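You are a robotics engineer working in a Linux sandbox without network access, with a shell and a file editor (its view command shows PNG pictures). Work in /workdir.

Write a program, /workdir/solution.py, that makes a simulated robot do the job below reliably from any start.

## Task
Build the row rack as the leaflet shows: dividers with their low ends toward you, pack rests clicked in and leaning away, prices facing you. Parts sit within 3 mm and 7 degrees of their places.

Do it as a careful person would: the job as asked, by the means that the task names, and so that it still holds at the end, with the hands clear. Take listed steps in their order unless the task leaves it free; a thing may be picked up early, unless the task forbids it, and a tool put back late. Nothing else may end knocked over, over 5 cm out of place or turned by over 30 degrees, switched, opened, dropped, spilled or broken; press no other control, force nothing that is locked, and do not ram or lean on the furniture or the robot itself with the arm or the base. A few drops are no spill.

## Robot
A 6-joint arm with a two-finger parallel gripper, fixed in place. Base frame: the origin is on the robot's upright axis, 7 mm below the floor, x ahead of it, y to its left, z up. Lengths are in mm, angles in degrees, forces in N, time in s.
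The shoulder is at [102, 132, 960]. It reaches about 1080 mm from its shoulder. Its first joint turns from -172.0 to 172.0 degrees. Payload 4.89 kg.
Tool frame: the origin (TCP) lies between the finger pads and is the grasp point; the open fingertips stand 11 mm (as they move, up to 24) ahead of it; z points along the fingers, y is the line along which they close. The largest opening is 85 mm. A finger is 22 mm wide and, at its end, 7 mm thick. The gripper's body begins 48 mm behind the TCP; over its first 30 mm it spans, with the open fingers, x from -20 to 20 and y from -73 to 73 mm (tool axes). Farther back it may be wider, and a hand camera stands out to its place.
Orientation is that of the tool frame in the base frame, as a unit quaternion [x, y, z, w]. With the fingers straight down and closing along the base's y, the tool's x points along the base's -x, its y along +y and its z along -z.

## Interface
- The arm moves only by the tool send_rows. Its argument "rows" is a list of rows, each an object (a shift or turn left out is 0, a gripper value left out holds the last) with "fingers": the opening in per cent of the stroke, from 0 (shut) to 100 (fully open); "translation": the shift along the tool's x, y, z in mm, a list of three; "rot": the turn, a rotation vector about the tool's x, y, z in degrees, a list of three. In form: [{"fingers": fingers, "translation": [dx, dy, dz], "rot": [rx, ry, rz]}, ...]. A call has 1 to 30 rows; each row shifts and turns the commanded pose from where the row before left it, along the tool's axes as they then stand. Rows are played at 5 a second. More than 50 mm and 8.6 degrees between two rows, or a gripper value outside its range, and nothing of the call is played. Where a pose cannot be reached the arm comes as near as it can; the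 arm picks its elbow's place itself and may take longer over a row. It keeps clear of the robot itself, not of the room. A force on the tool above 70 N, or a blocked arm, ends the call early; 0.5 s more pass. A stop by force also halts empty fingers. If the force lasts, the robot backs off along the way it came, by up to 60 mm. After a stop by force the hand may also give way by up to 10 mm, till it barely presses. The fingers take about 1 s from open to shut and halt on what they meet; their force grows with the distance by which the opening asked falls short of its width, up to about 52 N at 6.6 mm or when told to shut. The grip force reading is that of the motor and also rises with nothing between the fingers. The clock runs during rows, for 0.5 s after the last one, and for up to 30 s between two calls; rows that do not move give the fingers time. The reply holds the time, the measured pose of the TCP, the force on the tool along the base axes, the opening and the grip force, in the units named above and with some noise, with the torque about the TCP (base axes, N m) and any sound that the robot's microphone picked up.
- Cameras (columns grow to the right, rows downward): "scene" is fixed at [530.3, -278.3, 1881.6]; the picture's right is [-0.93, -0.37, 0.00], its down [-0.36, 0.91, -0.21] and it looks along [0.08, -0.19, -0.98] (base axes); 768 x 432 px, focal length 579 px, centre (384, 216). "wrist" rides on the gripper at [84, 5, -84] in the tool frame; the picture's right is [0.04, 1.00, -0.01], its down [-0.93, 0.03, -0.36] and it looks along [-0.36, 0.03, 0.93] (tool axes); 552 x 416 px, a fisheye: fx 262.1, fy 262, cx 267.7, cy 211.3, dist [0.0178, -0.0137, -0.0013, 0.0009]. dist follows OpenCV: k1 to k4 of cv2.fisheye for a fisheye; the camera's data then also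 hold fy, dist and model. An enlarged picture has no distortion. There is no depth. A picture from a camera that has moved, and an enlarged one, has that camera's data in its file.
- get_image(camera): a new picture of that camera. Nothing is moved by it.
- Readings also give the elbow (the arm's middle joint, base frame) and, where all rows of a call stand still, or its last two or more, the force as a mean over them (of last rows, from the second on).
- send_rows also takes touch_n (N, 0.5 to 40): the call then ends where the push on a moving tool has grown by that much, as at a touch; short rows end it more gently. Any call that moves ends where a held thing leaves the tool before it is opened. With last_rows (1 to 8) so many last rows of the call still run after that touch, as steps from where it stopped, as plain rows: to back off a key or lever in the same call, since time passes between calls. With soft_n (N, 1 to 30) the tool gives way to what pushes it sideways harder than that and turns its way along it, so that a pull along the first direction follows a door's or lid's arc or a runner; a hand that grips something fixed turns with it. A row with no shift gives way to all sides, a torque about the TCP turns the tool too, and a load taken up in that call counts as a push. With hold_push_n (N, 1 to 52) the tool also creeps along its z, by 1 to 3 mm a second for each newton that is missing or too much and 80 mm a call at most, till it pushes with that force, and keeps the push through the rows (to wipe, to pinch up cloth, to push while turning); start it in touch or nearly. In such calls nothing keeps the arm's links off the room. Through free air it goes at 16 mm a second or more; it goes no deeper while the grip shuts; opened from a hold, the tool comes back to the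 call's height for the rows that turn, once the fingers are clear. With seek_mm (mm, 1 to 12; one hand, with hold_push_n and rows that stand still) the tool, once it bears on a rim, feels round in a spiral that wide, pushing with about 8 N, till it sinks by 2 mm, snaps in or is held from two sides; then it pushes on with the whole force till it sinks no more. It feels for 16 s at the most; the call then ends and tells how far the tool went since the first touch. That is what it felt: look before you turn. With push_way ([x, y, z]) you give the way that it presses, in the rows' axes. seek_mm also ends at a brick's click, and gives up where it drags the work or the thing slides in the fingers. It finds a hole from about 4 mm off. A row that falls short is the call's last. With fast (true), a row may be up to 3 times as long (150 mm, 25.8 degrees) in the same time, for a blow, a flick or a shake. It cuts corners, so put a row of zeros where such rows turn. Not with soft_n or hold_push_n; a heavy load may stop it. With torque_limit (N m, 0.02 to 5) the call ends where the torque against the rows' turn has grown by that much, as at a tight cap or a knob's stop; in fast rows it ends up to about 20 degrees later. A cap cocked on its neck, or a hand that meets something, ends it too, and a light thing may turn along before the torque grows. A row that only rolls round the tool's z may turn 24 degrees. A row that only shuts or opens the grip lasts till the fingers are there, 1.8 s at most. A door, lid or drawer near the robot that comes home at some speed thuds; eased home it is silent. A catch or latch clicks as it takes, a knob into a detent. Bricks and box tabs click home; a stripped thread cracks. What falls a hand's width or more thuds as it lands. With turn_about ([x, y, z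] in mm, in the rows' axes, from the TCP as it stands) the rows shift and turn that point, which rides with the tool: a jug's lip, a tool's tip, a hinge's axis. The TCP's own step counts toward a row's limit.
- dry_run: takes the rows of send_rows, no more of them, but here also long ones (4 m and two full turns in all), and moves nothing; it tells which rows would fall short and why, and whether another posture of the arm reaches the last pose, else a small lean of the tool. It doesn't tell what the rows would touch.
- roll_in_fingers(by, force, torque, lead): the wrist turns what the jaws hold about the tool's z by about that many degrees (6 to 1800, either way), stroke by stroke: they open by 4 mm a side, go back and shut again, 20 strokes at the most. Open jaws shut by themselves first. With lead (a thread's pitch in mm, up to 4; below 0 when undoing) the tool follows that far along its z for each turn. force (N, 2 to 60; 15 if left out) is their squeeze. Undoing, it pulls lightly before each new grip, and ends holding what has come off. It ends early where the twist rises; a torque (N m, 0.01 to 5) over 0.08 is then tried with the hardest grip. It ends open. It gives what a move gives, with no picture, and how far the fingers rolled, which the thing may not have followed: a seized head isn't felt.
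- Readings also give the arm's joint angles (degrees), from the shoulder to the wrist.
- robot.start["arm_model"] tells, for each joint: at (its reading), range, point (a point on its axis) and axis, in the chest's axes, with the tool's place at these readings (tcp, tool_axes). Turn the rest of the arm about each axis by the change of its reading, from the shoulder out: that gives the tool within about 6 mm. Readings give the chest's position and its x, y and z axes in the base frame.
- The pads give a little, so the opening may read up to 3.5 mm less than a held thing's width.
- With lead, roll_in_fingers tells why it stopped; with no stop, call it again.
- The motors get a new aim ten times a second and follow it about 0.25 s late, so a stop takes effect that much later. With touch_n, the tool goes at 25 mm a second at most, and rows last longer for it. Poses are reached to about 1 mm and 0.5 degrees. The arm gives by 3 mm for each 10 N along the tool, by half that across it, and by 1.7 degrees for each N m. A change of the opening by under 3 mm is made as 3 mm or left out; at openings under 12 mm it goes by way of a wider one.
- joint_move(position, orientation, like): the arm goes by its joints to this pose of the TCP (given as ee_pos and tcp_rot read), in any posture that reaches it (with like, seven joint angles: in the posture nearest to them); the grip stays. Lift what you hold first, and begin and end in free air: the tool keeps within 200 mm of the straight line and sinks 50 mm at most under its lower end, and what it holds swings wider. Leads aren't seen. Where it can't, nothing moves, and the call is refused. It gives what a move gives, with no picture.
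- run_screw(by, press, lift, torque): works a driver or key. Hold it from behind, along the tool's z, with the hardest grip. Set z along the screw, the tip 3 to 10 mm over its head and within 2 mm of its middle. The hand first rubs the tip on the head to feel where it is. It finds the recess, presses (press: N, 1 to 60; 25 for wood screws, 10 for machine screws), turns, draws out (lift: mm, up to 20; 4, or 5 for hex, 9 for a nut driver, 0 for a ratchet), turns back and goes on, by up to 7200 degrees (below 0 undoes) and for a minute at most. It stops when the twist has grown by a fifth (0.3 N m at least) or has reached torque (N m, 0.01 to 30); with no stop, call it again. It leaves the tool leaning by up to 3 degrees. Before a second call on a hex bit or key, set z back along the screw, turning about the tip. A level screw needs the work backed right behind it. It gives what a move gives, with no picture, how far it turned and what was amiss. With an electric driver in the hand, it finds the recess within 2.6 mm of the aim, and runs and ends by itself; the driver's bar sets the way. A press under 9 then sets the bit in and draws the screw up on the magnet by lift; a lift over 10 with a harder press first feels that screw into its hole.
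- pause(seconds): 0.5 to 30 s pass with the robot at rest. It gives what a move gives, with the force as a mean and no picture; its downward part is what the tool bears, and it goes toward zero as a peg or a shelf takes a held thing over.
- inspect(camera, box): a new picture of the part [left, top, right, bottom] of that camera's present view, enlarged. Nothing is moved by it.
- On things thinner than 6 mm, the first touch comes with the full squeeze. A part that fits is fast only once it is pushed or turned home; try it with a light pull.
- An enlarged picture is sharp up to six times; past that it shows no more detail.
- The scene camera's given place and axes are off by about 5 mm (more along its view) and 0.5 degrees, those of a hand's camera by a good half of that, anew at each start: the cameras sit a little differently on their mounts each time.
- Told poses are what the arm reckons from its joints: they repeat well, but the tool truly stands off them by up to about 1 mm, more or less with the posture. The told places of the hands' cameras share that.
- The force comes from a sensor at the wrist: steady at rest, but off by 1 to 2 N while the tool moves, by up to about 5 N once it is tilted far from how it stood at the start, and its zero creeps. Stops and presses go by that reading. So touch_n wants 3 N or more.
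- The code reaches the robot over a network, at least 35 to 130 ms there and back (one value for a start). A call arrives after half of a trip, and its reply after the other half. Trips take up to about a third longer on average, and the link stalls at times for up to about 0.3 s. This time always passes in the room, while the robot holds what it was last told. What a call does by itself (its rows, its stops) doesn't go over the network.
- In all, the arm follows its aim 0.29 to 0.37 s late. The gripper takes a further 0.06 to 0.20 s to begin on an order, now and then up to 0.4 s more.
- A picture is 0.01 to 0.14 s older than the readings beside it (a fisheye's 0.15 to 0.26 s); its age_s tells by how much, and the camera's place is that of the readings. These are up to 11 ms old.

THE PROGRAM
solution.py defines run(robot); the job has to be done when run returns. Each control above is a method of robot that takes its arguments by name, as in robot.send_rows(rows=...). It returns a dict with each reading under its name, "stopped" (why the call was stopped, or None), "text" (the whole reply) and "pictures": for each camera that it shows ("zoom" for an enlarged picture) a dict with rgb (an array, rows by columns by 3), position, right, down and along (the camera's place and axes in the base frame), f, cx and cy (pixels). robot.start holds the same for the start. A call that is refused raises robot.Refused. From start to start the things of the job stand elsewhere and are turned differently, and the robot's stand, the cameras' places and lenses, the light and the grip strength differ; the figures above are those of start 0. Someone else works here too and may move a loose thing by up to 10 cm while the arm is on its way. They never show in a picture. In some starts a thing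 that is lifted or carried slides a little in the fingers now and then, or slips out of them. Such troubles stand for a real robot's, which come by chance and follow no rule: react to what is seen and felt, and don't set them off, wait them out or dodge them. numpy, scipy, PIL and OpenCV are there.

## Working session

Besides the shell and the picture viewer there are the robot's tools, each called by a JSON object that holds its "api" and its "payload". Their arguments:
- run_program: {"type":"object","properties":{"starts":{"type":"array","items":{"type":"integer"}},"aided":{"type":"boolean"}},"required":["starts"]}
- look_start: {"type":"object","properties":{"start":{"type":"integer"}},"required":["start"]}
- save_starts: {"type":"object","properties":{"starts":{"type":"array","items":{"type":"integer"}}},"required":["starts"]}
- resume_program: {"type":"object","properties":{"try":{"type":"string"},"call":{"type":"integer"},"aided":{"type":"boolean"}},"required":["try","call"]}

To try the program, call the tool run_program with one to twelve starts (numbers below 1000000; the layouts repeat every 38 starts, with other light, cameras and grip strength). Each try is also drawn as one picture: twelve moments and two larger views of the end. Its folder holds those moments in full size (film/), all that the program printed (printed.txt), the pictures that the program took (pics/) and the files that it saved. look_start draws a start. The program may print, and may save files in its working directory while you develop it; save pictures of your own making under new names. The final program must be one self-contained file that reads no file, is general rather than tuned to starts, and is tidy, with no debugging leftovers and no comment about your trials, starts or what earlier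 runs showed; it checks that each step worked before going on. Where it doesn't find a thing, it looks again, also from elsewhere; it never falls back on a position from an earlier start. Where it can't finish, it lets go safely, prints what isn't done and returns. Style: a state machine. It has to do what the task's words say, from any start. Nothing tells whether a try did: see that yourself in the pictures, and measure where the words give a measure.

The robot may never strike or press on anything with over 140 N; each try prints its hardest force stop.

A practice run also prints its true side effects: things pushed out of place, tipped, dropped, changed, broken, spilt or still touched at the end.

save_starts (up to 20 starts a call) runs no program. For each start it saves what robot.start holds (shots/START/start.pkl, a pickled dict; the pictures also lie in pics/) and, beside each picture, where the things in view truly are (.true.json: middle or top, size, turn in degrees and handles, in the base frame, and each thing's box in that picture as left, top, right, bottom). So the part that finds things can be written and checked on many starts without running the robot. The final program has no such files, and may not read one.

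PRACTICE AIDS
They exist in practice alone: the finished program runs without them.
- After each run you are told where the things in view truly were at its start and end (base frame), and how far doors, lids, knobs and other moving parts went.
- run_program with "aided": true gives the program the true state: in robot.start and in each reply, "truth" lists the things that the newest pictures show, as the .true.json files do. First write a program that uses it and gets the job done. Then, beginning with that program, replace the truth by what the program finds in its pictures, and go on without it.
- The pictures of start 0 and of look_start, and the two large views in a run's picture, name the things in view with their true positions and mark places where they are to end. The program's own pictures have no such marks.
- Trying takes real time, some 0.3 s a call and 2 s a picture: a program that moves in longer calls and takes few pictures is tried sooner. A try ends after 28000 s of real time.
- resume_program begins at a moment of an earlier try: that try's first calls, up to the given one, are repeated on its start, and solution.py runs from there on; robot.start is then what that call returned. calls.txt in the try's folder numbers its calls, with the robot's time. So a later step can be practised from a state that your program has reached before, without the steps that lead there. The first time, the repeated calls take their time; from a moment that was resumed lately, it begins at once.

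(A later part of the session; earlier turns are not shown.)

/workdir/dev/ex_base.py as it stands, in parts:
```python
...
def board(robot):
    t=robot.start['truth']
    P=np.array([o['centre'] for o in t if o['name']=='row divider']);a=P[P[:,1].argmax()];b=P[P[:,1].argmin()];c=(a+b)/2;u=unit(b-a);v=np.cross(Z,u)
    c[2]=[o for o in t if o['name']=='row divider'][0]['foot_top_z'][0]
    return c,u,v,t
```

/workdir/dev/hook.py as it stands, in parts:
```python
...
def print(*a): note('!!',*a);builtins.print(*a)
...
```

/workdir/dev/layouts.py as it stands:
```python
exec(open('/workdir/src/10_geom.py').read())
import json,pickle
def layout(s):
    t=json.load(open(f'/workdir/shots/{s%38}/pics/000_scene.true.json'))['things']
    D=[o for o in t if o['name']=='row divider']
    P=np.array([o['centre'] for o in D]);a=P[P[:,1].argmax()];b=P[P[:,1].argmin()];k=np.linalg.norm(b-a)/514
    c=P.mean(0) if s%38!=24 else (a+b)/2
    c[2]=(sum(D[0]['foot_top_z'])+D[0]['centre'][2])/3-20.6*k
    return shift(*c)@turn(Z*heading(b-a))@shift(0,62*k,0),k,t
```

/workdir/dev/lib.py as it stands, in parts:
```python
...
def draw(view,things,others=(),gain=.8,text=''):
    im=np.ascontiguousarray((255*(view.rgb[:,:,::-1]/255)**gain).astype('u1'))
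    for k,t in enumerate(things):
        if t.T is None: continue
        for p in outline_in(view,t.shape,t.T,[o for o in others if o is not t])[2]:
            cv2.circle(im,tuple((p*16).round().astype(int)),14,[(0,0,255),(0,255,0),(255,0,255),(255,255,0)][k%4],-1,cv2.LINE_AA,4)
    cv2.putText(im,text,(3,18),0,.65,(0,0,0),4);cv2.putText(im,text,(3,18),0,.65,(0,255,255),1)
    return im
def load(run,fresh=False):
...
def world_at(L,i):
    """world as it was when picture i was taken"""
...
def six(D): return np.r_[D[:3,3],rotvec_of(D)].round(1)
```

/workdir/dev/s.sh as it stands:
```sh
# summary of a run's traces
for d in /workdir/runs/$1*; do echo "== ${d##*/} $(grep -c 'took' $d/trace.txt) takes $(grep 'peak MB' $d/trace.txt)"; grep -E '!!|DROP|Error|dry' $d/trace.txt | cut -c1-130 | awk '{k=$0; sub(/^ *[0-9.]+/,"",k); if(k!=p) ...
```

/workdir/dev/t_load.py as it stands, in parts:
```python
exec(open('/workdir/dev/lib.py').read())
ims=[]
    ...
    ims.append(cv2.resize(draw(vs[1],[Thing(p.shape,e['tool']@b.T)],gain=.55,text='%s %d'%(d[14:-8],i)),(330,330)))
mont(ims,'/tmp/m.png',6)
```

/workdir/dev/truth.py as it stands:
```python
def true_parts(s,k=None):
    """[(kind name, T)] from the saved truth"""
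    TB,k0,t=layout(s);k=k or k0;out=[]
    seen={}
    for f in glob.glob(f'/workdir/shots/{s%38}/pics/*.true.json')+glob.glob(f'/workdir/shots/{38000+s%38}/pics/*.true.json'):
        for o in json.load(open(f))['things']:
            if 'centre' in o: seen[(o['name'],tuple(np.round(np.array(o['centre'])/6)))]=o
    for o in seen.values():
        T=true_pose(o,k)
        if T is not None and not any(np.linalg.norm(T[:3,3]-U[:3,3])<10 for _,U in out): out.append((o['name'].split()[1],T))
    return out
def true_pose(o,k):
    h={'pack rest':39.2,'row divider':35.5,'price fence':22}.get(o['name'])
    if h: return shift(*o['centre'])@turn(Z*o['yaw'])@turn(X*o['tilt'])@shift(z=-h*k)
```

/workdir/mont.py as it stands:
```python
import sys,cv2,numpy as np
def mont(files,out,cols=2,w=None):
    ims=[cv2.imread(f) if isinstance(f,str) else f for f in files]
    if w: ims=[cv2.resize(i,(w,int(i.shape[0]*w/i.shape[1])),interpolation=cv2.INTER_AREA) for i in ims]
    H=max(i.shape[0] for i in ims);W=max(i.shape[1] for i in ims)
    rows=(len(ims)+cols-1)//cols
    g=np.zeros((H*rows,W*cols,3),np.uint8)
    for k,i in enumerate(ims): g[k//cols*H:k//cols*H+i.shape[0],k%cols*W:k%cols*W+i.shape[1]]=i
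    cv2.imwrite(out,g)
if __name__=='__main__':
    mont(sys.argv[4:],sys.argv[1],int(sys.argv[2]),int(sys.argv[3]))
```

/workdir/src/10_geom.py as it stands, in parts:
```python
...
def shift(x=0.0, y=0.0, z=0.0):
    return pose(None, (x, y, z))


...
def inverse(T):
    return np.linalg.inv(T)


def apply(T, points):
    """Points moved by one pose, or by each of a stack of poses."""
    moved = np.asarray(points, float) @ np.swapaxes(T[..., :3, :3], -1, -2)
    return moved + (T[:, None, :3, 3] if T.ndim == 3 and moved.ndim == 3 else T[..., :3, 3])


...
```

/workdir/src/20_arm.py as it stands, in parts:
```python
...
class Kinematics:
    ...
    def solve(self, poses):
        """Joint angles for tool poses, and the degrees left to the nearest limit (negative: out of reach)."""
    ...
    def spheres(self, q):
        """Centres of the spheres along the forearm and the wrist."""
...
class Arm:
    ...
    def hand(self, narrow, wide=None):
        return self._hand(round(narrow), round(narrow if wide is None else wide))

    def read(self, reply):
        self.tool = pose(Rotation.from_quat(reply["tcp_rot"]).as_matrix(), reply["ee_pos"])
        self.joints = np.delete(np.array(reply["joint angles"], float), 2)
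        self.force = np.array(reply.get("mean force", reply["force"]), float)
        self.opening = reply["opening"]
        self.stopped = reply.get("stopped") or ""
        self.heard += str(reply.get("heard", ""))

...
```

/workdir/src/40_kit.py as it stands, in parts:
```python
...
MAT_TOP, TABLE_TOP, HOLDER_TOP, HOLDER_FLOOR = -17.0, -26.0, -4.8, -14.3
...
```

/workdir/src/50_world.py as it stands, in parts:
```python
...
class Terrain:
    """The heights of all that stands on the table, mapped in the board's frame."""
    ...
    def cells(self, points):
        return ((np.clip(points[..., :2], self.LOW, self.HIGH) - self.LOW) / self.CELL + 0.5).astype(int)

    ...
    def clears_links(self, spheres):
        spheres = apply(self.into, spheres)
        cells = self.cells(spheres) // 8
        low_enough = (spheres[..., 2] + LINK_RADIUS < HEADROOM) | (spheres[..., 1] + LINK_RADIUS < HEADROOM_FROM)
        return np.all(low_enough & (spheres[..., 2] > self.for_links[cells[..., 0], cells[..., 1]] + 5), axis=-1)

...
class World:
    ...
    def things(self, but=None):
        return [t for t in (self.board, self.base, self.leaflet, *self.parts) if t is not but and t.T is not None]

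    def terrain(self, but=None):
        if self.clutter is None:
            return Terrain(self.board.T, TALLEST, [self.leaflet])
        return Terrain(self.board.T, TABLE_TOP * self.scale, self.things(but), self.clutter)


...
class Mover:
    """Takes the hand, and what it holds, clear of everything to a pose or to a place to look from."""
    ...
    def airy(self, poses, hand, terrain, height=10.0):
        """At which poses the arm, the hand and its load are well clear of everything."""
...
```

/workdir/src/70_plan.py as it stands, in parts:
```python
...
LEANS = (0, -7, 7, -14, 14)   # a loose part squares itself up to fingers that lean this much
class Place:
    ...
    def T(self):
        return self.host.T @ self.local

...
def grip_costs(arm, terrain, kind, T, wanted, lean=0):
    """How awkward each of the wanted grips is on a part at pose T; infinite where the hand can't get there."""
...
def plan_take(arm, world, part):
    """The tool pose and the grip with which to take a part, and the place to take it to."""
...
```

{"api": "run_program", "payload": {"starts": [38008,38010,38011,38013,38015,38016,38017,38019,38020,38022,38023,38025]}}

```text
start 38008: the program ran to its end; ended at 815 s after 554 calls; force stops 0; side effects: none; picture: runs/029_start38008/film.png
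truly, at the start (base frame, mm): row divider middle [642.0, 459.0, 783.0], turned 2.0 degrees; row divider middle [643.0, 411.0, 783.0], turned -178.0 degrees; row divider middle [655.0, -6.0, 783.0], turned -178.0 degrees; row divider middle [656.0, -53.0, 783.0], turned -178.0 degrees; price fence middle [569.0, 201.0, 769.0], turned 92.0 degrees; price fence middle [557.0, 77.0, 766.0], turned 94.0 degrees; price fence middle [548.0, 311.0, 766.0], turned 92.0 degrees; pack rest middle [699.0, 524.0, 748.0], turned 125.0 degrees; pack rest middle [753.0, -102.0, 748.0], turned -88.0 degrees; pack rest middle [525.0, -90.0, 747.0], turned -161.0 degrees; row rack parts board middle [678.0, 204.0, 748.0], turned -88.0 degrees; row rack base middle [711.0, 205.0, 753.0], turned -88.0 degrees
truly, at the end (base frame, mm): row divider middle [715.0, 351.0, 787.0], turned 1.0 degrees; row divider middle [716.0, 253.0, 787.0], turned 1.0 degrees; row divider middle [718.0, 50.0, 787.0], turned 1.0 degrees; row divider middle [717.0, 151.0, 787.0], turned 1.0 degrees; price fence middle [660.0, 300.0, 773.0], turned -89.0 degrees; price fence middle [661.0, 201.0, 773.0], turned -89.0 degrees; price fence middle [662.0, 100.0, 773.0], turned -89.0 degrees; pack rest middle [731.0, 201.0, 791.0], turned -89.0 degrees; pack rest middle [730.0, 301.0, 791.0], turned -89.0 degrees; pack rest middle [732.0, 101.0, 791.0], turned -89.0 degrees; stand pillar middle [571.0, -244.0, 745.0], turned -176.0 degrees; row rack parts board middle [678.0, 204.0, 748.0], turned -88.0 degrees; yellow t-shirt middle [805.0, -245.0, 773.0], its own corners (two of the hem, then the upper outer ends) [[720.0, -237.0, 738.0], [811.0, -217.0, 738.0], [824.0, -346.0, 737.0], [745.0, -172.0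, 737.0]], the middle of its top edge [894.0, -311.0, 743.0], 17% lying open; row rack base middle [712.0, 201.0, 753.0], turned -89.0 degrees
The rack is built.

start 38010: the program ran to its end; ended at 878 s after 599 calls; force stops 0; side effects: none; picture: runs/029_start38010/film.png
truly, at the start (base frame, mm): row divider middle [691.0, -380.0, 785.0], turned 124.0 degrees; row divider middle [651.0, -406.0, 785.0], turned -56.0 degrees; row divider middle [302.0, -641.0, 785.0], turned 124.0 degrees; row divider middle [262.0, -668.0, 785.0], turned 124.0 degrees; price fence middle [332.0, -523.0, 771.0], turned -146.0 degrees; price fence middle [530.0, -390.0, 771.0], turned 34.0 degrees; price fence middle [415.0, -449.0, 768.0], turned 34.0 degrees; pack rest middle [801.0, -427.0, 745.0], turned -132.0 degrees; pack rest middle [309.0, -794.0, 753.0], turned 75.0 degrees; pack rest middle [209.0, -691.0, 749.0], turned 72.0 degrees
truly, at the end (base frame, mm): row divider middle [638.0, -495.0, 789.0], turned -56.0 degrees; row divider middle [556.0, -551.0, 789.0], turned -56.0 degrees; row divider middle [388.0, -663.0, 789.0], turned -56.0 degrees; row divider middle [470.0, -608.0, 789.0], turned -56.0 degrees; price fence middle [567.0, -476.0, 775.0], turned -146.0 degrees; price fence middle [482.0, -533.0, 775.0], turned -146.0 degrees; price fence middle [399.0, -590.0, 775.0], turned -146.0 degrees; pack rest middle [438.0, -648.0, 793.0], turned -146.0 degrees; pack rest middle [522.0, -591.0, 793.0], turned -146.0 degrees; pack rest middle [606.0, -535.0, 793.0], turned -146.0 degrees
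The rack is built.

start 38011: the program ran to its end; ended at 1062 s after 750 calls; force stops 0; side effects: none; picture: runs/029_start38011/film.png
truly, at the start (base frame, mm): row divider middle [800.0, -312.0, 783.0], turned -44.0 degrees; row divider middle [767.0, -346.0, 783.0], turned -44.0 degrees; row divider middle [474.0, -648.0, 783.0], turned -44.0 degrees; row divider middle [440.0, -682.0, 783.0], turned -44.0 degrees; price fence middle [562.0, -440.0, 769.0], turned -134.0 degrees; price fence middle [478.0, -525.0, 769.0], turned -134.0 degrees; price fence middle [645.0, -355.0, 769.0], turned -134.0 degrees; pack rest middle [967.0, -380.0, 742.0], turned 56.0 degrees; pack rest middle [540.0, -816.0, 750.0], turned -44.0 degrees; pack rest middle [322.0, -674.0, 742.0], turned 2.0 degrees
truly, at the end (base frame, mm): row divider middle [773.0, -432.0, 790.0], turned -44.0 degrees; row divider middle [701.0, -503.0, 795.0], turned -44.0 degrees; row divider middle [559.0, -649.0, 806.0], turned -44.0 degrees; row divider middle [631.0, -576.0, 801.0], turned -44.0 degrees; price fence middle [696.0, -431.0, 775.0], turned -135.0 degrees; price fence middle [625.0, -503.0, 780.0], turned -135.0 degrees; price fence middle [554.0, -575.0, 785.0], turned -135.0 degrees; pack rest middle [676.0, -551.0, 804.0], turned -136.0 degrees; pack rest middle [746.0, -479.0, 798.0], turned -136.0 degrees; pack rest middle [605.0, -623.0, 809.0], turned -134.0 degrees; stand pillar middle [485.0, -612.0, 753.0], turned -117.0 degrees
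PUT: the part slipped out of the fingers
The rack is built.

start 38013: the program ran to its end; ended at 801 s after 524 calls; force stops 0; side effects: none; picture: runs/029_start38013/film.png
truly, at the start (base frame, mm): row divider middle [722.0, 210.0, 793.0], turned 166.0 degrees; row divider middle [710.0, 162.0, 793.0], turned 166.0 degrees; row divider middle [603.0, -262.0, 793.0], turned 166.0 degrees; row divider middle [590.0, -310.0, 793.0], turned 166.0 degrees; price fence middle [574.0, -29.0, 779.0], turned 76.0 degrees; price fence middle [544.0, -150.0, 779.0], turned 76.0 degrees; price fence middle [605.0, 91.0, 779.0], turned 76.0 degrees; pack rest middle [930.0, 206.0, 755.0], turned 46.0 degrees; pack rest middle [700.0, -374.0, 760.0], turned -77.0 degrees; pack rest middle [452.0, -275.0, 756.0], turned 20.0 degrees; row rack parts board middle [685.0, -57.0, 757.0], turned -104.0 degrees; row rack base middle [719.0, -66.0, 762.0], turned -104.0 degrees
truly, at the end (base frame, mm): row divider middle [761.0, 88.0, 797.0], turned -14.0 degrees; row divider middle [736.0, -14.0, 797.0], turned -14.0 degrees; row divider middle [684.0, -220.0, 797.0], turned -14.0 degrees; row divider middle [710.0, -118.0, 797.0], turned -14.0 degrees; price fence middle [693.0, 50.0, 783.0], turned -104.0 degrees; price fence middle [667.0, -53.0, 783.0], turned -104.0 degrees; price fence middle [642.0, -156.0, 783.0], turned -104.0 degrees; pack rest middle [764.0, 31.0, 802.0], turned -104.0 degrees; pack rest middle [739.0, -71.0, 802.0], turned -104.0 degrees; pack rest middle [713.0, -173.0, 802.0], turned -104.0 degrees
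The rack is built.

start 38015: the program ran to its end; ended at 841 s after 583 calls; force stops 0; side effects: none; picture: runs/029_start38015/film.png
truly, at the start (base frame, mm): row divider middle [502.0, 608.0, 780.0], turned -168.0 degrees; row divider middle [511.0, 561.0, 780.0], turned -168.0 degrees; row divider middle [597.0, 143.0, 780.0], turned -168.0 degrees; row divider middle [607.0, 95.0, 780.0], turned -168.0 degrees; price fence middle [449.0, 454.0, 766.0], turned -78.0 degrees; price fence middle [498.0, 216.0, 766.0], turned 102.0 degrees; price fence middle [473.0, 335.0, 766.0], turned -78.0 degrees; pack rest middle [614.0, 677.0, 745.0], turned 23.0 degrees; pack rest middle [685.0, 141.0, 748.0], turned 9.0 degrees; pack rest middle [491.0, 7.0, 744.0], turned -5.0 degrees; row rack parts board middle [583.0, 358.0, 745.0], turned -78.0 degrees; row rack base middle [616.0, 364.0, 750.0], turned -78.0 degrees
truly, at the end (base frame, mm): row divider middle [588.0, 516.0, 784.0], turned 11.0 degrees; row divider middle [608.0, 417.0, 784.0], turned 12.0 degrees; row divider middle [650.0, 214.0, 784.0], turned 11.0 degrees; row divider middle [630.0, 313.0, 784.0], turned 12.0 degrees; price fence middle [543.0, 454.0, 770.0], turned -78.0 degrees; price fence middle [565.0, 354.0, 770.0], turned -79.0 degrees; price fence middle [584.0, 254.0, 770.0], turned -79.0 degrees; pack rest middle [614.0, 469.0, 788.0], turned -80.0 degrees; pack rest middle [634.0, 368.0, 788.0], turned -78.0 degrees; pack rest middle [655.0, 267.0, 788.0], turned -79.0 degrees; row rack parts board middle [583.0, 358.0, 745.0], turned -78.0 degrees; row rack base middle [615.0, 364.0, 750.0], turned -78.0 degrees
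The rack is built.

start 38016: the program ran to its end; ended at 965 s after 599 calls; force stops 0; side effects: none; picture: runs/029_start38016/film.png
truly, at the start (base frame, mm): row divider middle [816.0, -244.0, 791.0], turned 138.0 degrees; row divider middle [785.0, -279.0, 791.0], turned 138.0 degrees; row divider middle [507.0, -585.0, 791.0], turned 138.0 degrees; row divider middle [476.0, -620.0, 791.0], turned 138.0 degrees; price fence middle [675.0, -302.0, 774.0], turned -134.0 degrees; price fence middle [580.0, -352.0, 774.0], turned 33.0 degrees; price fence middle [508.0, -465.0, 777.0], turned 48.0 degrees; pack rest middle [957.0, -296.0, 755.0], turned -125.0 degrees; pack rest middle [535.0, -732.0, 757.0], turned -165.0 degrees; pack rest middle [369.0, -592.0, 756.0], turned 75.0 degrees; row rack parts board middle [667.0, -451.0, 756.0], turned -132.0 degrees; row rack base middle [691.0, -473.0, 761.0], turned -132.0 degrees
truly, at the end (base frame, mm): row divider middle [788.0, -364.0, 794.0], turned -42.0 degrees; row divider middle [591.0, -586.0, 794.0], turned -42.0 degrees; row divider middle [658.0, -511.0, 794.0], turned -42.0 degrees; row divider middle [723.0, -436.0, 794.0], turned -42.0 degrees; price fence middle [715.0, -364.0, 781.0], turned -132.0 degrees; price fence middle [650.0, -437.0, 781.0], turned -132.0 degrees; price fence middle [583.0, -512.0, 781.0], turned -132.0 degrees; pack rest middle [767.0, -409.0, 799.0], turned -132.0 degrees; pack rest middle [535.0, -732.0, 757.0], turned -165.0 degrees; pack rest middle [635.0, -558.0, 799.0], turned -132.0 degrees
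PUT: the part slipped out of the fingers
TAKE: there is no way to take the pack rest home
TAKE: there is no way to take the pack rest home
TAKE: there is no way to take the pack rest home
PUT: the fence did not go in
TAKE: there is no way to take the pack rest home
TAKE: there is no way to take the pack rest home
Not fitted: pack rest

start 38017: the program ran to its end; ended at 944 s after 629 calls; force stops 0; side effects: none; picture: runs/029_start38017/film.png
truly, at the start (base frame, mm): row divider middle [595.0, 364.0, 787.0], turned -176.0 degrees; row divider middle [599.0, 315.0, 787.0], turned -176.0 degrees; row divider middle [629.0, -118.0, 787.0], turned -176.0 degrees; row divider middle [632.0, -167.0, 787.0], turned -176.0 degrees; price fence middle [521.0, 216.0, 773.0], turned -86.0 degrees; price fence middle [538.0, -30.0, 773.0], turned 94.0 degrees; price fence middle [530.0, 93.0, 773.0], turned -86.0 degrees; pack rest middle [651.0, 437.0, 746.0], turned 106.0 degrees; pack rest middle [831.0, -156.0, 751.0], turned -73.0 degrees; pack rest middle [619.0, -217.0, 752.0], turned 98.0 degrees; row rack parts board middle [643.0, 101.0, 751.0], turned -86.0 degrees; row rack base middle [678.0, 103.0, 756.0], turned -86.0 degrees
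truly, at the end (base frame, mm): row divider middle [670.0, 256.0, 791.0], turned 4.0 degrees; row divider middle [676.0, 151.0, 791.0], turned 4.0 degrees; row divider middle [690.0, -58.0, 791.0], turned 4.0 degrees; row divider middle [684.0, 51.0, 791.0], turned 4.0 degrees; price fence middle [616.0, 201.0, 777.0], turned -86.0 degrees; price fence middle [624.0, 97.0, 777.0], turned -86.0 degrees; price fence middle [630.0, -7.0, 777.0], turned -86.0 degrees; pack rest middle [702.0, -3.0, 796.0], turned -86.0 degrees; pack rest middle [696.0, 102.0, 796.0], turned -87.0 degrees; pack rest middle [689.0, 206.0, 796.0], turned -86.0 degrees; row rack parts board middle [643.0, 101.0, 751.0], turned -86.0 degrees; row rack base middle [676.0, 101.0, 756.0], turned -86.0 degrees
The rack is built.

start 38019: the program ran to its end; ended at 894 s after 602 calls; force stops 0; side effects: none; picture: runs/029_start38019/film.png
truly, at the start (base frame, mm): row divider middle [653.0, 301.0, 789.0], turned 180.0 degrees; row divider middle [653.0, 254.0, 789.0], turned 180.0 degrees; row divider middle [652.0, -160.0, 789.0], turned 180.0 degrees; row divider middle [652.0, -207.0, 789.0], turned 180.0 degrees; price fence middle [573.0, 47.0, 775.0], turned 90.0 degrees; price fence middle [555.0, -69.0, 772.0], turned 90.0 degrees; price fence middle [555.0, 166.0, 772.0], turned 92.0 degrees; pack rest middle [813.0, 289.0, 757.0], turned -167.0 degrees; pack rest middle [850.0, -244.0, 749.0], turned 9.0 degrees; pack rest middle [464.0, -227.0, 749.0], turned -76.0 degrees; row rack parts board middle [681.0, 47.0, 754.0], turned -90.0 degrees; row rack base middle [714.0, 47.0, 759.0], turned -90.0 degrees
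truly, at the end (base frame, mm): row divider middle [719.0, 197.0, 792.0], turned 0.0 degrees; row divider middle [717.0, -3.0, 792.0], turned 0.0 degrees; row divider middle [719.0, 97.0, 792.0], turned 0.0 degrees; row divider middle [717.0, -101.0, 792.0], turned 0.0 degrees; price fence middle [664.0, 146.0, 779.0], turned -90.0 degrees; price fence middle [663.0, 47.0, 779.0], turned -90.0 degrees; price fence middle [664.0, -53.0, 779.0], turned -90.0 degrees; pack rest middle [733.0, 147.0, 797.0], turned -90.0 degrees; pack rest middle [733.0, -53.0, 797.0], turned -90.0 degrees; pack rest middle [733.0, 47.0, 797.0], turned -90.0 degrees; stand pillar middle [435.0, -272.0, 751.0], turned -129.0 degrees; glue stick middle [526.0, -333.0, 754.0], turned 63.0 degrees; row rack parts board middle [681.0, 47.0, 754.0], turned -90.0 degrees; row rack base middle [714.0, 47.0, 759.0], turned -90.0 degrees
PUT: the divider did not go in
The rack is built.

start 38020: the program ran to its end; ended at 370 s after 280 calls; force stops 0; side effects: none; picture: runs/029_start38020/film.png
truly, at the start (base frame, mm): row divider middle [921.0, -196.0, 779.0], turned 136.0 degrees; row divider middle [887.0, -231.0, 779.0], turned 136.0 degrees; row divider middle [589.0, -545.0, 779.0], turned 136.0 degrees; row divider middle [556.0, -580.0, 779.0], turned 136.0 degrees; price fence middle [678.0, -330.0, 765.0], turned 46.0 degrees; price fence middle [763.0, -241.0, 765.0], turned 46.0 degrees; price fence middle [593.0, -420.0, 765.0], turned 46.0 degrees; pack rest middle [1013.0, -169.0, 738.0], turned 134.0 degrees; pack rest middle [670.0, -602.0, 754.0], turned 92.0 degrees; pack rest middle [436.0, -499.0, 742.0], turned 130.0 degrees
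truly, at the end (base frame, mm): row divider middle [921.0, -196.0, 779.0], turned 136.0 degrees; row divider middle [887.0, -231.0, 779.0], turned 136.0 degrees; row divider middle [589.0, -545.0, 779.0], turned 136.0 degrees; row divider middle [556.0, -580.0, 779.0], turned 136.0 degrees; price fence middle [678.0, -330.0, 765.0], turned 46.0 degrees; price fence middle [762.0, -241.0, 765.0], turned 46.0 degrees; price fence middle [593.0, -420.0, 765.0], turned 46.0 degrees; pack rest middle [1013.0, -169.0, 738.0], turned 134.0 degrees; pack rest middle [458.0, -465.0, 753.0], turned 62.0 degrees; pack rest middle [870.0, -370.0, 788.0], turned -133.0 degrees; yellow t-shirt middle [532.0, -815.0, 768.0], its own corners (two of the hem, then the upper outer ends) [[478.0, -750.0, 732.0], [556.0, -800.0, 732.0], [474.0, -899.0, 732.0], [541.0, -721.0, 732.0]], the middle of its top edge [548.0, -925.0, 738.0], 17% lying open; row rack base middle [784.0, -432.0, 748.0], turned -133.0 degrees; row rack parts board middle [760.0, -408.0, 743.0], turned -134.0 degrees; row rack leaflet middle [959.0, -593.0, 859.0], turned -135.0 degrees
ay for the arm
LOCATE: there is no clear way for the arm
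LOCATE: there is no clear way for the arm
LOCATE: there is no clear way for the arm
LOCATE: there is no clear way for the arm
LOCATE: there is no clear way for the arm
LOCATE: there is no clear way for the arm
LOCATE: there is no clear way for the arm
LOCATE: there is no clear way for the arm
LOCATE: there is no clear way for the arm
LOCATE: there is no clear way for the arm
LOCATE: there is no clear way for the arm
LOCATE: there is no clear way for the arm
LOCATE: there is no clear way for the arm
LOCATE: there is no clear way for the arm
LOCATE: there is no clear way for the arm
LOCATE: there is no clear way for the arm
LOCATE: there is no clear way for the arm
LOCATE: there is no clear way for the arm
LOCATE: there is no clear way for the arm
LOCATE: there is no clear way for the arm
LOCATE: there is no clear way for the arm
LOCATE: there is no clear way for the arm
LOCATE: there is no clear way for the arm
LOCATE: there is no clear way for the arm
LOCATE: there is no clear way for the arm
LOCATE: there is no clear way for the arm
LOCATE: there is no clear way for the arm
LOCATE: there is no clear way for the arm
LOCATE: there is no clear way for the arm
LOCATE: there is no clear way for the arm
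LOCATE: there is no clear way for the arm
LOCATE: there is no clear way for the arm
LOCATE: there is no clear way for the arm
LOCATE: there is no clear way for the arm
LOCATE: there is no clear way for the arm
LOCATE: there is no clear way for the arm
LOCATE: there is no clear way for the arm
LOCATE: there is no clear way for the arm
LOCATE: there is no clear way for the arm
LOCATE: there is no clear way for the arm
LOCATE: there is no clear way for the arm
LOCATE: there is no clear way for the arm
LOCATE: there is no clear way for the arm
LOCATE: there is no clear way for the arm
LOCATE: there is no clear way for the arm
LOCATE: there is no clear way for the arm
LOCATE: there is no clear way for the arm
LOCATE: there is no clear way for the arm
LOCATE: there is no clear way for the arm
LOCATE: there is no clear way for the arm
LOCATE: there is no clear way for the arm
LOCATE: there is no clear way for the arm
LOCATE: there is no clear way for the arm
LOCATE: there is no clear way for the arm
LOCATE: there is no clear way for the arm
INSPECT: there is no clear way for the arm
Not fitted: pack rest, pack rest, divider, divider, divider, divider, fence, fence, fence
FINISH: there is no clear way for the arm

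start 38022: the program ran to its end; ended at 862 s after 611 calls; force stops 0; side effects: none; picture: runs/029_start38022/film.png
truly, at the start (base frame, mm): row divider middle [807.0, -65.0, 786.0], turned 142.0 degrees; row divider middle [778.0, -102.0, 786.0], turned 142.0 degrees; row divider middle [521.0, -428.0, 786.0], turned 142.0 degrees; row divider middle [492.0, -465.0, 786.0], turned 142.0 degrees; price fence middle [587.0, -215.0, 772.0], turned 52.0 degrees; price fence middle [514.0, -308.0, 772.0], turned 52.0 degrees; price fence middle [659.0, -123.0, 772.0], turned 52.0 degrees; pack rest middle [953.0, -107.0, 751.0], turned 76.0 degrees; pack rest middle [637.0, -622.0, 746.0], turned 152.0 degrees; pack rest middle [422.0, -486.0, 750.0], turned 179.0 degrees; row rack parts board middle [672.0, -282.0, 751.0], turned -128.0 degrees; row rack base middle [698.0, -303.0, 756.0], turned -128.0 degrees; yellow t-shirt middle [482.0, -708.0, 776.0], its own corners (two of the hem, then the upper outer ends) [[422.0, -648.0, 741.0], [505.0, -691.0, 741.0], [432.0, -798.0, 740.0], [483.0, -614.0, 740.0]], the middle of its top edge [509.0, -817.0, 746.0], 17% lying open; row rack leaflet middle [885.0, -443.0, 862.0], turned -127.0 degrees
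truly, at the end (base frame, mm): row divider middle [793.0, -187.0, 789.0], turned -38.0 degrees; row divider middle [731.0, -267.0, 789.0], turned -38.0 degrees; row divider middle [608.0, -423.0, 789.0], turned -38.0 degrees; row divider middle [669.0, -344.0, 789.0], turned -38.0 degrees; price fence middle [720.0, -192.0, 776.0], turned -128.0 degrees; price fence middle [658.0, -271.0, 776.0], turned -128.0 degrees; price fence middle [596.0, -349.0, 776.0], turned -128.0 degrees; pack rest middle [712.0, -314.0, 794.0], turned -128.0 degrees; pack rest middle [651.0, -393.0, 794.0], turned -128.0 degrees; pack rest middle [774.0, -236.0, 794.0], turned -128.0 degrees; row rack parts board middle [672.0, -282.0, 751.0], turned -128.0 degrees
The rack is built.

start 38023: the program ran to its end; ended at 896 s after 597 calls; force stops 0; side effects: none; picture: runs/029_start38023/film.png
truly, at the start (base frame, mm): row divider middle [745.0, 429.0, 795.0], turned 169.0 degrees; row divider middle [736.0, 383.0, 795.0], turned 169.0 degrees; row divider middle [660.0, -23.0, 795.0], turned 169.0 degrees; row divider middle [651.0, -69.0, 795.0], turned 169.0 degrees; price fence middle [585.0, 88.0, 779.0], turned 78.0 degrees; price fence middle [598.0, 183.0, 779.0], turned 71.0 degrees; price fence middle [641.0, 310.0, 781.0], turned 79.0 degrees; pack rest middle [900.0, 427.0, 764.0], turned 56.0 degrees; pack rest middle [816.0, -254.0, 755.0], turned 22.0 degrees; pack rest middle [418.0, -242.0, 771.0], turned 49.0 degrees; row rack parts board middle [726.0, 175.0, 761.0], turned -101.0 degrees; row rack base middle [758.0, 169.0, 765.0], turned -101.0 degrees; row rack leaflet middle [971.0, 51.0, 882.0], turned -101.0 degrees
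truly, at the end (base frame, mm): row divider middle [788.0, 314.0, 799.0], turned -11.0 degrees; row divider middle [770.0, 217.0, 799.0], turned -11.0 degrees; row divider middle [751.0, 119.0, 799.0], turned -11.0 degrees; row divider middle [733.0, 20.0, 799.0], turned -11.0 degrees; price fence middle [725.0, 274.0, 785.0], turned -101.0 degrees; price fence middle [707.0, 177.0, 785.0], turned -101.0 degrees; price fence middle [688.0, 78.0, 785.0], turned -101.0 degrees; pack rest middle [757.0, 66.0, 803.0], turned -100.0 degrees; pack rest middle [794.0, 261.0, 803.0], turned -100.0 degrees; pack rest middle [775.0, 164.0, 803.0], turned -100.0 degrees; glue shelf middle [393.0, 267.0, 759.0], turned 160.0 degrees
TAKE: there is no way to take the pack rest home
TAKE: there is no way to take the pack rest home
TAKE: there is no way to take the pack rest home
The rack is built.

start 38025: the program ran to its end; ended at 797 s after 551 calls; force stops 0; side effects: none; picture: runs/029_start38025/film.png
truly, at the start (base frame, mm): row divider middle [841.0, -46.0, 786.0], turned 142.0 degrees; row divider middle [811.0, -83.0, 786.0], turned -38.0 degrees; row divider middle [551.0, -410.0, 786.0], turned -38.0 degrees; row divider middle [522.0, -448.0, 786.0], turned 142.0 degrees; price fence middle [704.0, -114.0, 769.0], turned 54.0 degrees; price fence middle [544.0, -290.0, 772.0], turned 52.0 degrees; price fence middle [618.0, -197.0, 772.0], turned 52.0 degrees; pack rest middle [1027.0, -140.0, 745.0], turned 143.0 degrees; pack rest middle [597.0, -493.0, 761.0], turned 115.0 degrees; pack rest middle [371.0, -365.0, 745.0], turned -98.0 degrees; row rack parts board middle [704.0, -265.0, 751.0], turned -128.0 degrees;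 row rack base middle [730.0, -285.0, 756.0], turned -128.0 degrees
truly, at the end (base frame, mm): row divider middle [823.0, -166.0, 789.0], turned -38.0 degrees; row divider middle [762.0, -247.0, 789.0], turned -38.0 degrees; row divider middle [639.0, -406.0, 789.0], turned -38.0 degrees; row divider middle [699.0, -327.0, 789.0], turned -38.0 degrees; price fence middle [749.0, -173.0, 776.0], turned -128.0 degrees; price fence middle [687.0, -253.0, 776.0], turned -128.0 degrees; price fence middle [625.0, -332.0, 776.0], turned -128.0 degrees; pack rest middle [743.0, -295.0, 794.0], turned -128.0 degrees; pack rest middle [804.0, -216.0, 794.0], turned -127.0 degrees; pack rest middle [681.0, -375.0, 794.0], turned -128.0 degrees; row rack parts board middle [704.0, -265.0, 751.0], turned -128.0 degrees
The rack is built.
```

```bash
cd /workdir && sh dev/s.sh 029 8; grep -m1 -B42 'no clear way' runs/029*38020/trace.txt | cut -c1-140
```

```text
== 029_start38008 14 takes  815.1 peak MB 271 cpu 110.391700417
 804.8 !! The rack is built.
== 029_start38010 16 takes  878.3 peak MB 271 cpu 115.143563529
 870.6 !! The rack is built.
== 029_start38011 17 takes 1062.1 peak MB 330 cpu 311.708192064
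 484.4 !! PUT: the part slipped out of the fingers
1052.3 !! The rack is built.
== 029_start38013 13 takes  800.7 peak MB 250 cpu 101.346613299
   0.0      dry would fall short: row 17 (row 17: the arm would meet the robot's body; short by 26.0 mm and 3.0 degrees; no clear 
 790.6 !! The rack is built.
== 029_start38015 15 takes  841.4 peak MB 257 cpu 119.187904103
 831.8 !! The rack is built.
== 029_start38016 12 takes  964.9 peak MB 276 cpu 197.319226064
 174.8 !! PUT: the part slipped out of the fingers
 443.4 !! TAKE: there is no way to take the pack rest home
 870.6 !! PUT: the fence did not go in
 912.4 !! TAKE: there is no way to take the pack rest home
 952.5 !! Not fitted: pack rest
== 029_start38017 16 takes  944.1 peak MB 263 cpu 118.498206008
 934.2 !! The rack is built.
== 029_start38019 14 takes  894.4 peak MB 259 cpu 103.419723621
 599.1 !! PUT: the divider did not go in
 883.8 !! The rack is built.
== 029_start38020 5 takes  369.5 peak MB 282 cpu 158.769597111
 127.2 !! PUT: the part slipped out of the fingers
 369.5 !! SEARCH: there is no clear way for the arm
 369.5 !! LOCATE: there is no clear way for the arm
 369.5 !! INSPECT: there is no clear way for the arm
 369.5 !! Not fitted: pack rest, pack rest, divider, divider, divider, divider, fence, fence, fence
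 369.5 !! FINISH: there is no clear way for the arm
== 029_start38022 16 takes  862.5 peak MB 266 cpu 116.95389667
 851.8 !! The rack is built.
== 029_start38023 15 takes  895.6 peak MB 259 cpu 131.151088728
 350.2 !! TAKE: there is no way to take the pack rest home
 884.4 !! The rack is built.
== 029_start38025 14 takes  796.8 peak MB 262 cpu 107.121096796
 787.0 !! The rack is built.
 286.4      #210 1  [0.2 0.8 0.6] F [0.4 0.1 0.4] o 47.6  
 288.2      #211 6  [-0.   0.5 40.5] F [ 0.2  0.  -0.2] o 47.6  
 288.2 CHOOSE 1 real 516
 288.2 LOCATE 1 real 516
 295.9   match 0.93 [67, 68, 69] [  84.9 -227.1   -5.7   98.   -56.7  -40. ] vs guess [ 0.1 -0.3 -0.1 -0.4  0.1  0.1]
 295.9 JUDGE 1 real 523
 295.9   off place [-0.5  0.2 -0.9 -0.2 -0.1  0. ]
 295.9 TAKE 1 real 523
 295.9   plan grip 31 w 35 cost 13 tilt 48 -> stop [ 240. -157.  -15.] tilt 61 1.0s
 302.3   still True 70 0.97
 305.6      #224 13 {'touch_n': 6} [ 0.1 -0.5  0.3] F [-1.2  0.7 -0.7] o 46.4  
 306.8      #225 1  [ 0.2 -0.5  0.4] F [-1.2  0.7 -0.5] o 35.2  
 308.6      #226 4 {'touch_n': 15} [-0.1 -0.3 18.1] F [-0.7  0.3 -1.6] o 35.2  
 308.6   took [-0.2  0.   0.4  0.  -0.2  0. ]
 308.6 PUT 1 real 531
 317.2   host True [71] [0.85 0.54 0.86] [ 0.2 -0.9 -0.   0.   0.   0.1]
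 317.2   load 0.90 72 in tool [ 0.  -0.1 -1.1 -0.  -0.5  0. ]
 318.8      #232 3  [-0.2  0.7 32.2] F [-2.3 -0.4 -0.7] o 35.2  
 320.4      #233 5 {'touch_n': 8} [-0.1  0.2 14.4] F [-2.1 -0.2 -1.2] o 35.2  
 322.8      #234 11 {'touch_n': 6} [-0.3 -0.3 -0.3] F [-2.5 -0.5 -0.3] o 35.2 stopped in row 9: the force on the tool ch 
 322.8   lower True [ 0.1 -0.1 -0.2 -0.4  0.3  0.1]
 324.0      #235 1  [-0.3 -0.3 -0.2] F [-2.4 -0.4 -0.6] o 47.2  
 325.8      #236 6  [ 0.4  0.1 39.9] F [-2.3 -0.3 -1.1] o 47.2  
 325.8 CHOOSE 1 real 545
 325.8 LOCATE 1 real 545
 333.7   match 0.92 [73, 74, 75] [ 240.2 -156.7  -14.6    0.1    0.6 -179.7] vs guess [ 0.2 -0.1  0.8  0.  -0.2  0.2]
 333.7 JUDGE 1 real 552
 333.7   off place [ 0.3 -0.2  0.6 -0.4  0.   0.3]
 333.7 TAKE 1 real 552
 333.7   plan grip 646 w 35 cost 0 tilt 0 -> home [  0.  19. -10.] tilt 0 0.5s
 340.4   still True 76 0.95
 343.5      #249 12 {'touch_n': 6} [ 0.1  0.1 -0.4] F [ 0.2 -0.   0.2] o 47.2  
 344.9      #250 1  [ 0.2  0.2 -0.2] F [ 0.1 -0.   0.4] o 35.2  
 346.6      #251 4 {'touch_n': 15} [ 0.3  0.2 17.8] F [ 0.3  0.  -1. ] o 35.2  
 346.6   took [-0.2  0.  -0.2  0.   0.1  0. ]
 346.6 PUT 1 real 560
 348.9      #253 30   F [ 0.3  0.  -0.4] o 22.0 stopped in row 9: the held thing left the  
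 348.9 !! PUT: the part slipped out of the fingers
 348.9 CHOOSE 1 real 562
 348.9 LOCATE 1 real 562
 355.9   match 0.38 [77, 78, 79] [ 240.1 -184.1  -22.4    2.9  -21.5 -163.9] vs guess [ 0.3 27.5 -7.6 15.2  1.9 14.5]
 355.9 SEARCH 1 real 569
 369.5 !! SEARCH: there is no clear way for the arm
```

```bash
cd /workdir && for s in 38016 38023; do grep -B4 'no way to' runs/029*$s/trace.txt | grep match | cut -c1-140; done; cat > dev/why.py <<'E'
exec(open('/workdir/dev/lib.py').read())
# why.py run first-index ... : close looks, the terrain round the part, and how many grips survive
ims=[]
for a in sys.argv[1:]:
    run,i=a.split(':');i=int(i);L=load(run);arm=L['arm'];w,p=world_at(L,i);vs=[L['view'](j) for j in range(i,i+3)]
    k=w.parts.index(p);w=world_at(L,i+3)[0] if i+3<len(L['log']) else w;p=w.parts[k];t=w.terrain(p)
    print(a,p.kind.name,six(inverse(w.board.T)@p.T),'robot',apply(inverse(w.board.T),arm.kinematics.origin).round())
    for name,ter in (('all',t),('no clutter',Terrain(w.board.T,TABLE_TOP*w.scale,w.things(p))),('no parts',Terrain(w.board.T,TABLE_TOP*w.scale,w.things(p)[:3],w.clutter)),('bare',Terrain(w.board.T,TABLE_TOP*w.scale,[]))):
        print('  ',name,[int(np.isfinite(grip_costs(arm,ter,p.kind,p.T,True,l)).sum()) for l in LEANS])
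    try: print('  ',plan_take(arm,w,p)[1:])
    except Trouble as e: print('  ',e)
    ims+=[cv2.resize(draw(v,[p],gain=.7,text=a),(420,420)) for v in vs]
    h=w.terrain().levels[0];c=t.cells(apply(t.into,p.middle));h=np.pad(h,105,mode='edge')[c[0]:c[0]+210,c[1]:c[1]+210]
    ims.append(cv2.resize(cv2.applyColorMap(np.clip((h.T[::-1]+30)*2,0,255).astype('u1'),cv2.COLORMAP_TURBO),(420,420),interpolation=0))
mont(ims,'/tmp/m.png',4)
E
```

```text
 443.4   match 0.90 [80, 81, 82] [317.6  89.5  -5.1 101.6 -23.6 -31.2] vs guess [ 1.4 -0.4 -1.4  0.6  0.6 -0.1]
 458.7   match 0.92 [83, 84, 85] [317.5  89.5  -5.5 100.7 -23.4 -31.8] vs guess [ 0.  -0.4  0.2 -1.  -0.4 -0.2]
 476.0   match 0.93 [86, 87, 88] [317.5  89.5  -5.4 100.6 -23.4 -31.8] vs guess [-0.   0.1 -0.  -0.1 -0.1  0. ]
 912.4   match 0.91 [148, 149, 150] [317.9  89.7  -5.3 100.7 -23.5 -31.7] vs guess [ 0.2  0.1 -0.4  0.2  0.1  0.1]
 930.9   match 0.93 [151, 152, 153] [318.   89.8  -4.8 100.9 -24.  -31.3] vs guess [-0.   0.4 -0.3  0.3  0.1  0.5]
 350.2   match 0.93 [70, 71, 72] [-294.7   58.1    3.1   27.1  134.3   92.9] vs guess [-0.9  1.8 -1.4  0.7  0.1 -0.7]
 366.5   match 0.91 [73, 74, 75] [-294.9   58.1    2.8   26.6  134.    92.7] vs guess [ 0.2 -0.3  0.1 -0.1 -0.2 -0.5]
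 383.2   match 0.94 [76, 77, 78] [-294.8   58.2    2.9   27.4  134.2   92.8] vs guess [0.  0.1 0.1 0.1 0.  0.6]
```

```bash
cd /workdir && python dev/why.py 029_start38016:83 029_start38023:73; cat > /tmp/a.py <<'E'
exec(open('/workdir/dev/lib.py').read())
L=load('029_start38020');n=len(L['log']);arm=L['arm']
for i in range(79,n):
    w,p=world_at(L,i);v=L['view'](i);m=Mover(arm,L['eyes']);m.world=w;t=w.terrain();P=np.array([shift(z=l)@arm.tool for l in (0,25)]);q,sp=arm.kinematics.solve(P)
    print(i,six(inverse(w.board.T)@arm.tool),m.airy(P,arm.hand(85),t),sp,q[0],t.clears_links(arm.kinematics.spheres(q)))
E
python /tmp/a.py
```

```text
029_start38016:83 pack rest [317.5  89.5  -5.5 100.7 -23.4 -31.8] robot [  72. -785.  191.]
   all [81, 90, 61, 98, 42]
   no clutter [81, 95, 61, 103, 42]
   no parts [108, 121, 86, 125, 68]
   bare [119, 133, 93, 136, 74]
   there is no way to take the pack rest home
029_start38023:73 pack rest [-294.9   58.1    2.8   26.6  134.    92.7] robot [ 296. -654.  185.]
   all [88, 83, 82, 77, 77]
   no clutter [88, 83, 82, 77, 77]
   no parts [96, 90, 89, 80, 87]
   bare [96, 94, 98, 87, 95]
   there is no way to take the pack rest home
79 [260.8 -91.6 127.7  55.9 134.4 -18. ] [ True  True] [33.61 31.56] [-51.01  54.77  47.61  78.51 117.94 133.57] [ True  True]
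80 [102.4 -77.3 163.9  37.5 139.6 -11.8] [ True  True] [27.77 25.01] [-38.43  55.18  41.77  74.5  119.01 130.88] [ True  True]
81 [137.5 -78.3 164.   37.5 139.6 -11.8] [ True  True] [31.51 28.97] [-40.86  53.35  45.51  77.69 119.91 128.29] [ True  True]
82 [102.1 -42.8 163.6  37.5 139.7 -12. ] [ True  True] [11.71  7.23] [-38.63  63.51  25.71  66.79 119.   130.67] [ True  True]
83 [292.1 -52.2 185.4 100.5 130.9 -16.4] [ True  True] [20.7  16.68] [-58.6   55.42  34.7   74.12  98.68 151.01] [ True  True]
84 [327.1 -52.8 186.1 100.5 130.9 -16.4] [ True  True] [18.99 14.75] [-60.9   56.32  32.99  73.65  99.3  148.77] [ True  True]
85 [292.2 -17.6 185.9 100.6 130.9 -16.2] [False False] [ -2.02 -14.  ] [-58.01  67.01  11.98  63.05  98.5  151.68] [ True  True]
```

View /tmp/m.png

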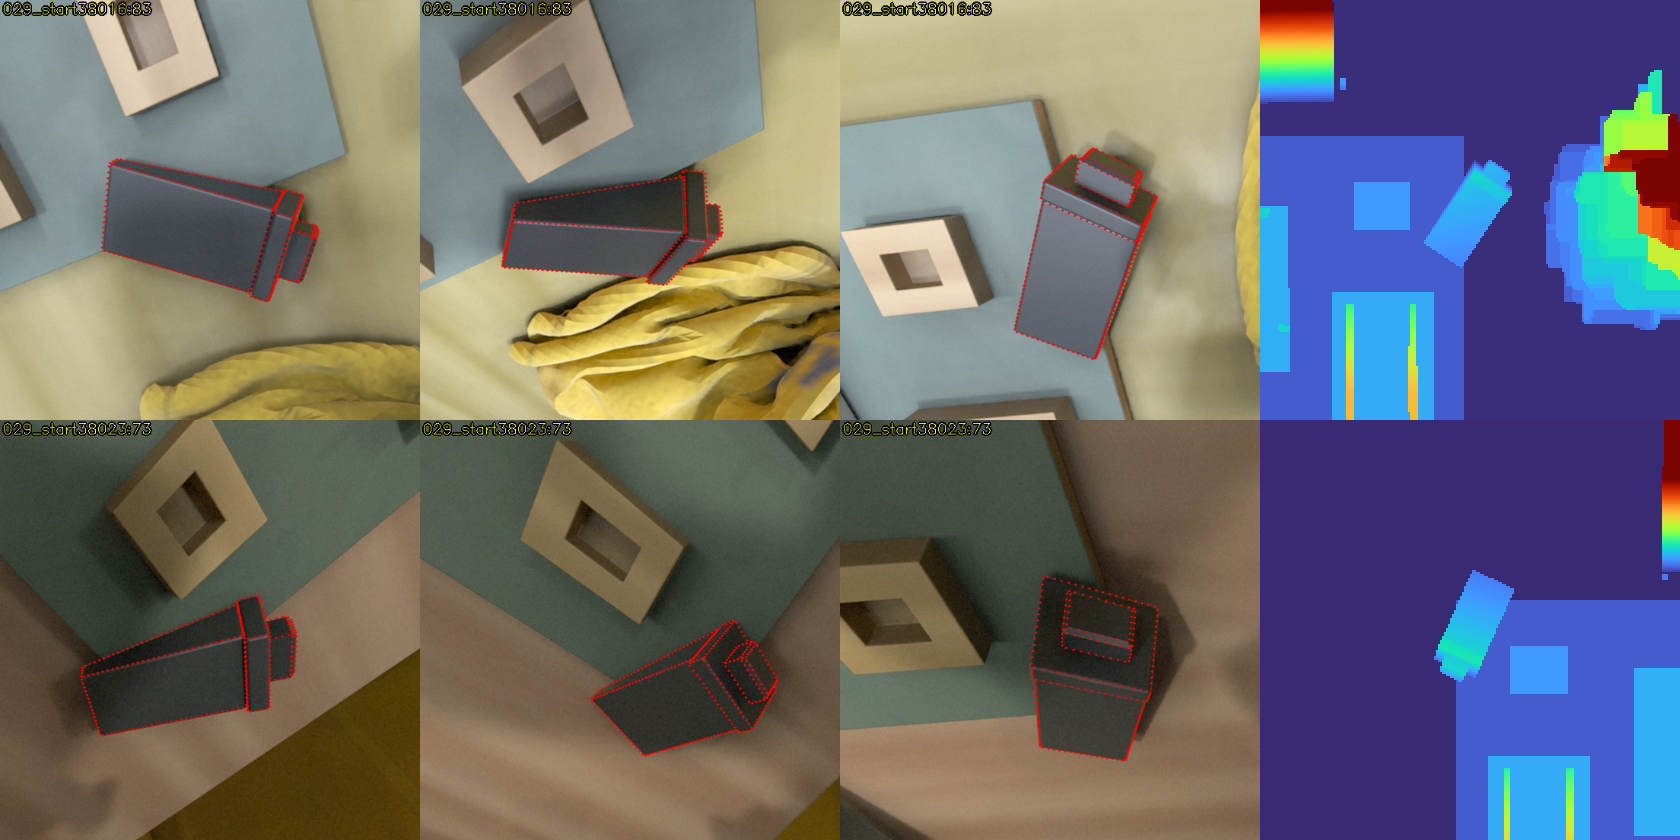

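```bash
cd /workdir && cat > /tmp/a.py <<'E'
exec(open('/workdir/dev/lib.py').read())
ims=[]
for d in sorted(glob.glob('runs/029*/log.pkl')):
    L=load(d[5:-8]);i=[i for i,e in enumerate(L['log']) if e['tag'] in('locate','search')][0];w,p=world_at(L,i)
    h=w.terrain().levels[0][200:900,150:560];im=cv2.applyColorMap(np.clip((h.T[::-1]+30)*1.5,0,255).astype('u1'),cv2.COLORMAP_TURBO);cv2.putText(im,d[14:19],(3,18),0,.65,(255,255,255),1);ims.append(im)
    c=apply(inverse(w.board.T),w.clutter);c=c[(abs(c[:,0])<180)&(abs(c[:,1])<110)];print(d[14:19],len(c),np.unique((c/20).round()*20,axis=0)[:8].astype(int).tolist())
mont(ims,'/tmp/m.png',3)
E
python /tmp/a.py
```

```text
38008 25 [[-160, -20, 0], [-160, 0, 0], [-120, 80, 0], [-100, 80, 0], [-80, 80, 0], [0, -60, 0]]
38010 6 [[160, -40, 0], [180, -40, 0]]
38011 585 [[100, 80, 0], [100, 100, 0], [120, 80, 0], [120, 100, 0], [140, 80, 0], [140, 100, 0], [160, -80, 0], [160, -60, 0]]
38013 4 [[0, 80, 0], [60, -40, 0]]
38015 0 []
38016 186 [[-20, 60, 0], [-20, 80, 0], [0, -60, 80], [0, 40, 140], [60, -40, 0], [60, -20, 0], [60, 0, 0], [60, 20, 0]]
38017 35 [[-180, -60, 0], [-180, -40, 0], [-180, -20, 0], [-180, 0, 0], [-160, 100, 140]]
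38019 9 [[0, 60, 0], [20, 60, 0], [40, 60, 0]]
38020 68 [[-100, -100, 0], [40, -80, 80], [40, -60, 80], [60, -80, 80], [80, -80, 80], [160, 40, 120], [160, 40, 140]]
38022 0 []
38023 4 [[20, 60, 0], [80, 20, 0]]
38025 10 [[100, -80, 0], [100, -60, 0], [100, 20, 0], [160, -40, 0]]
```

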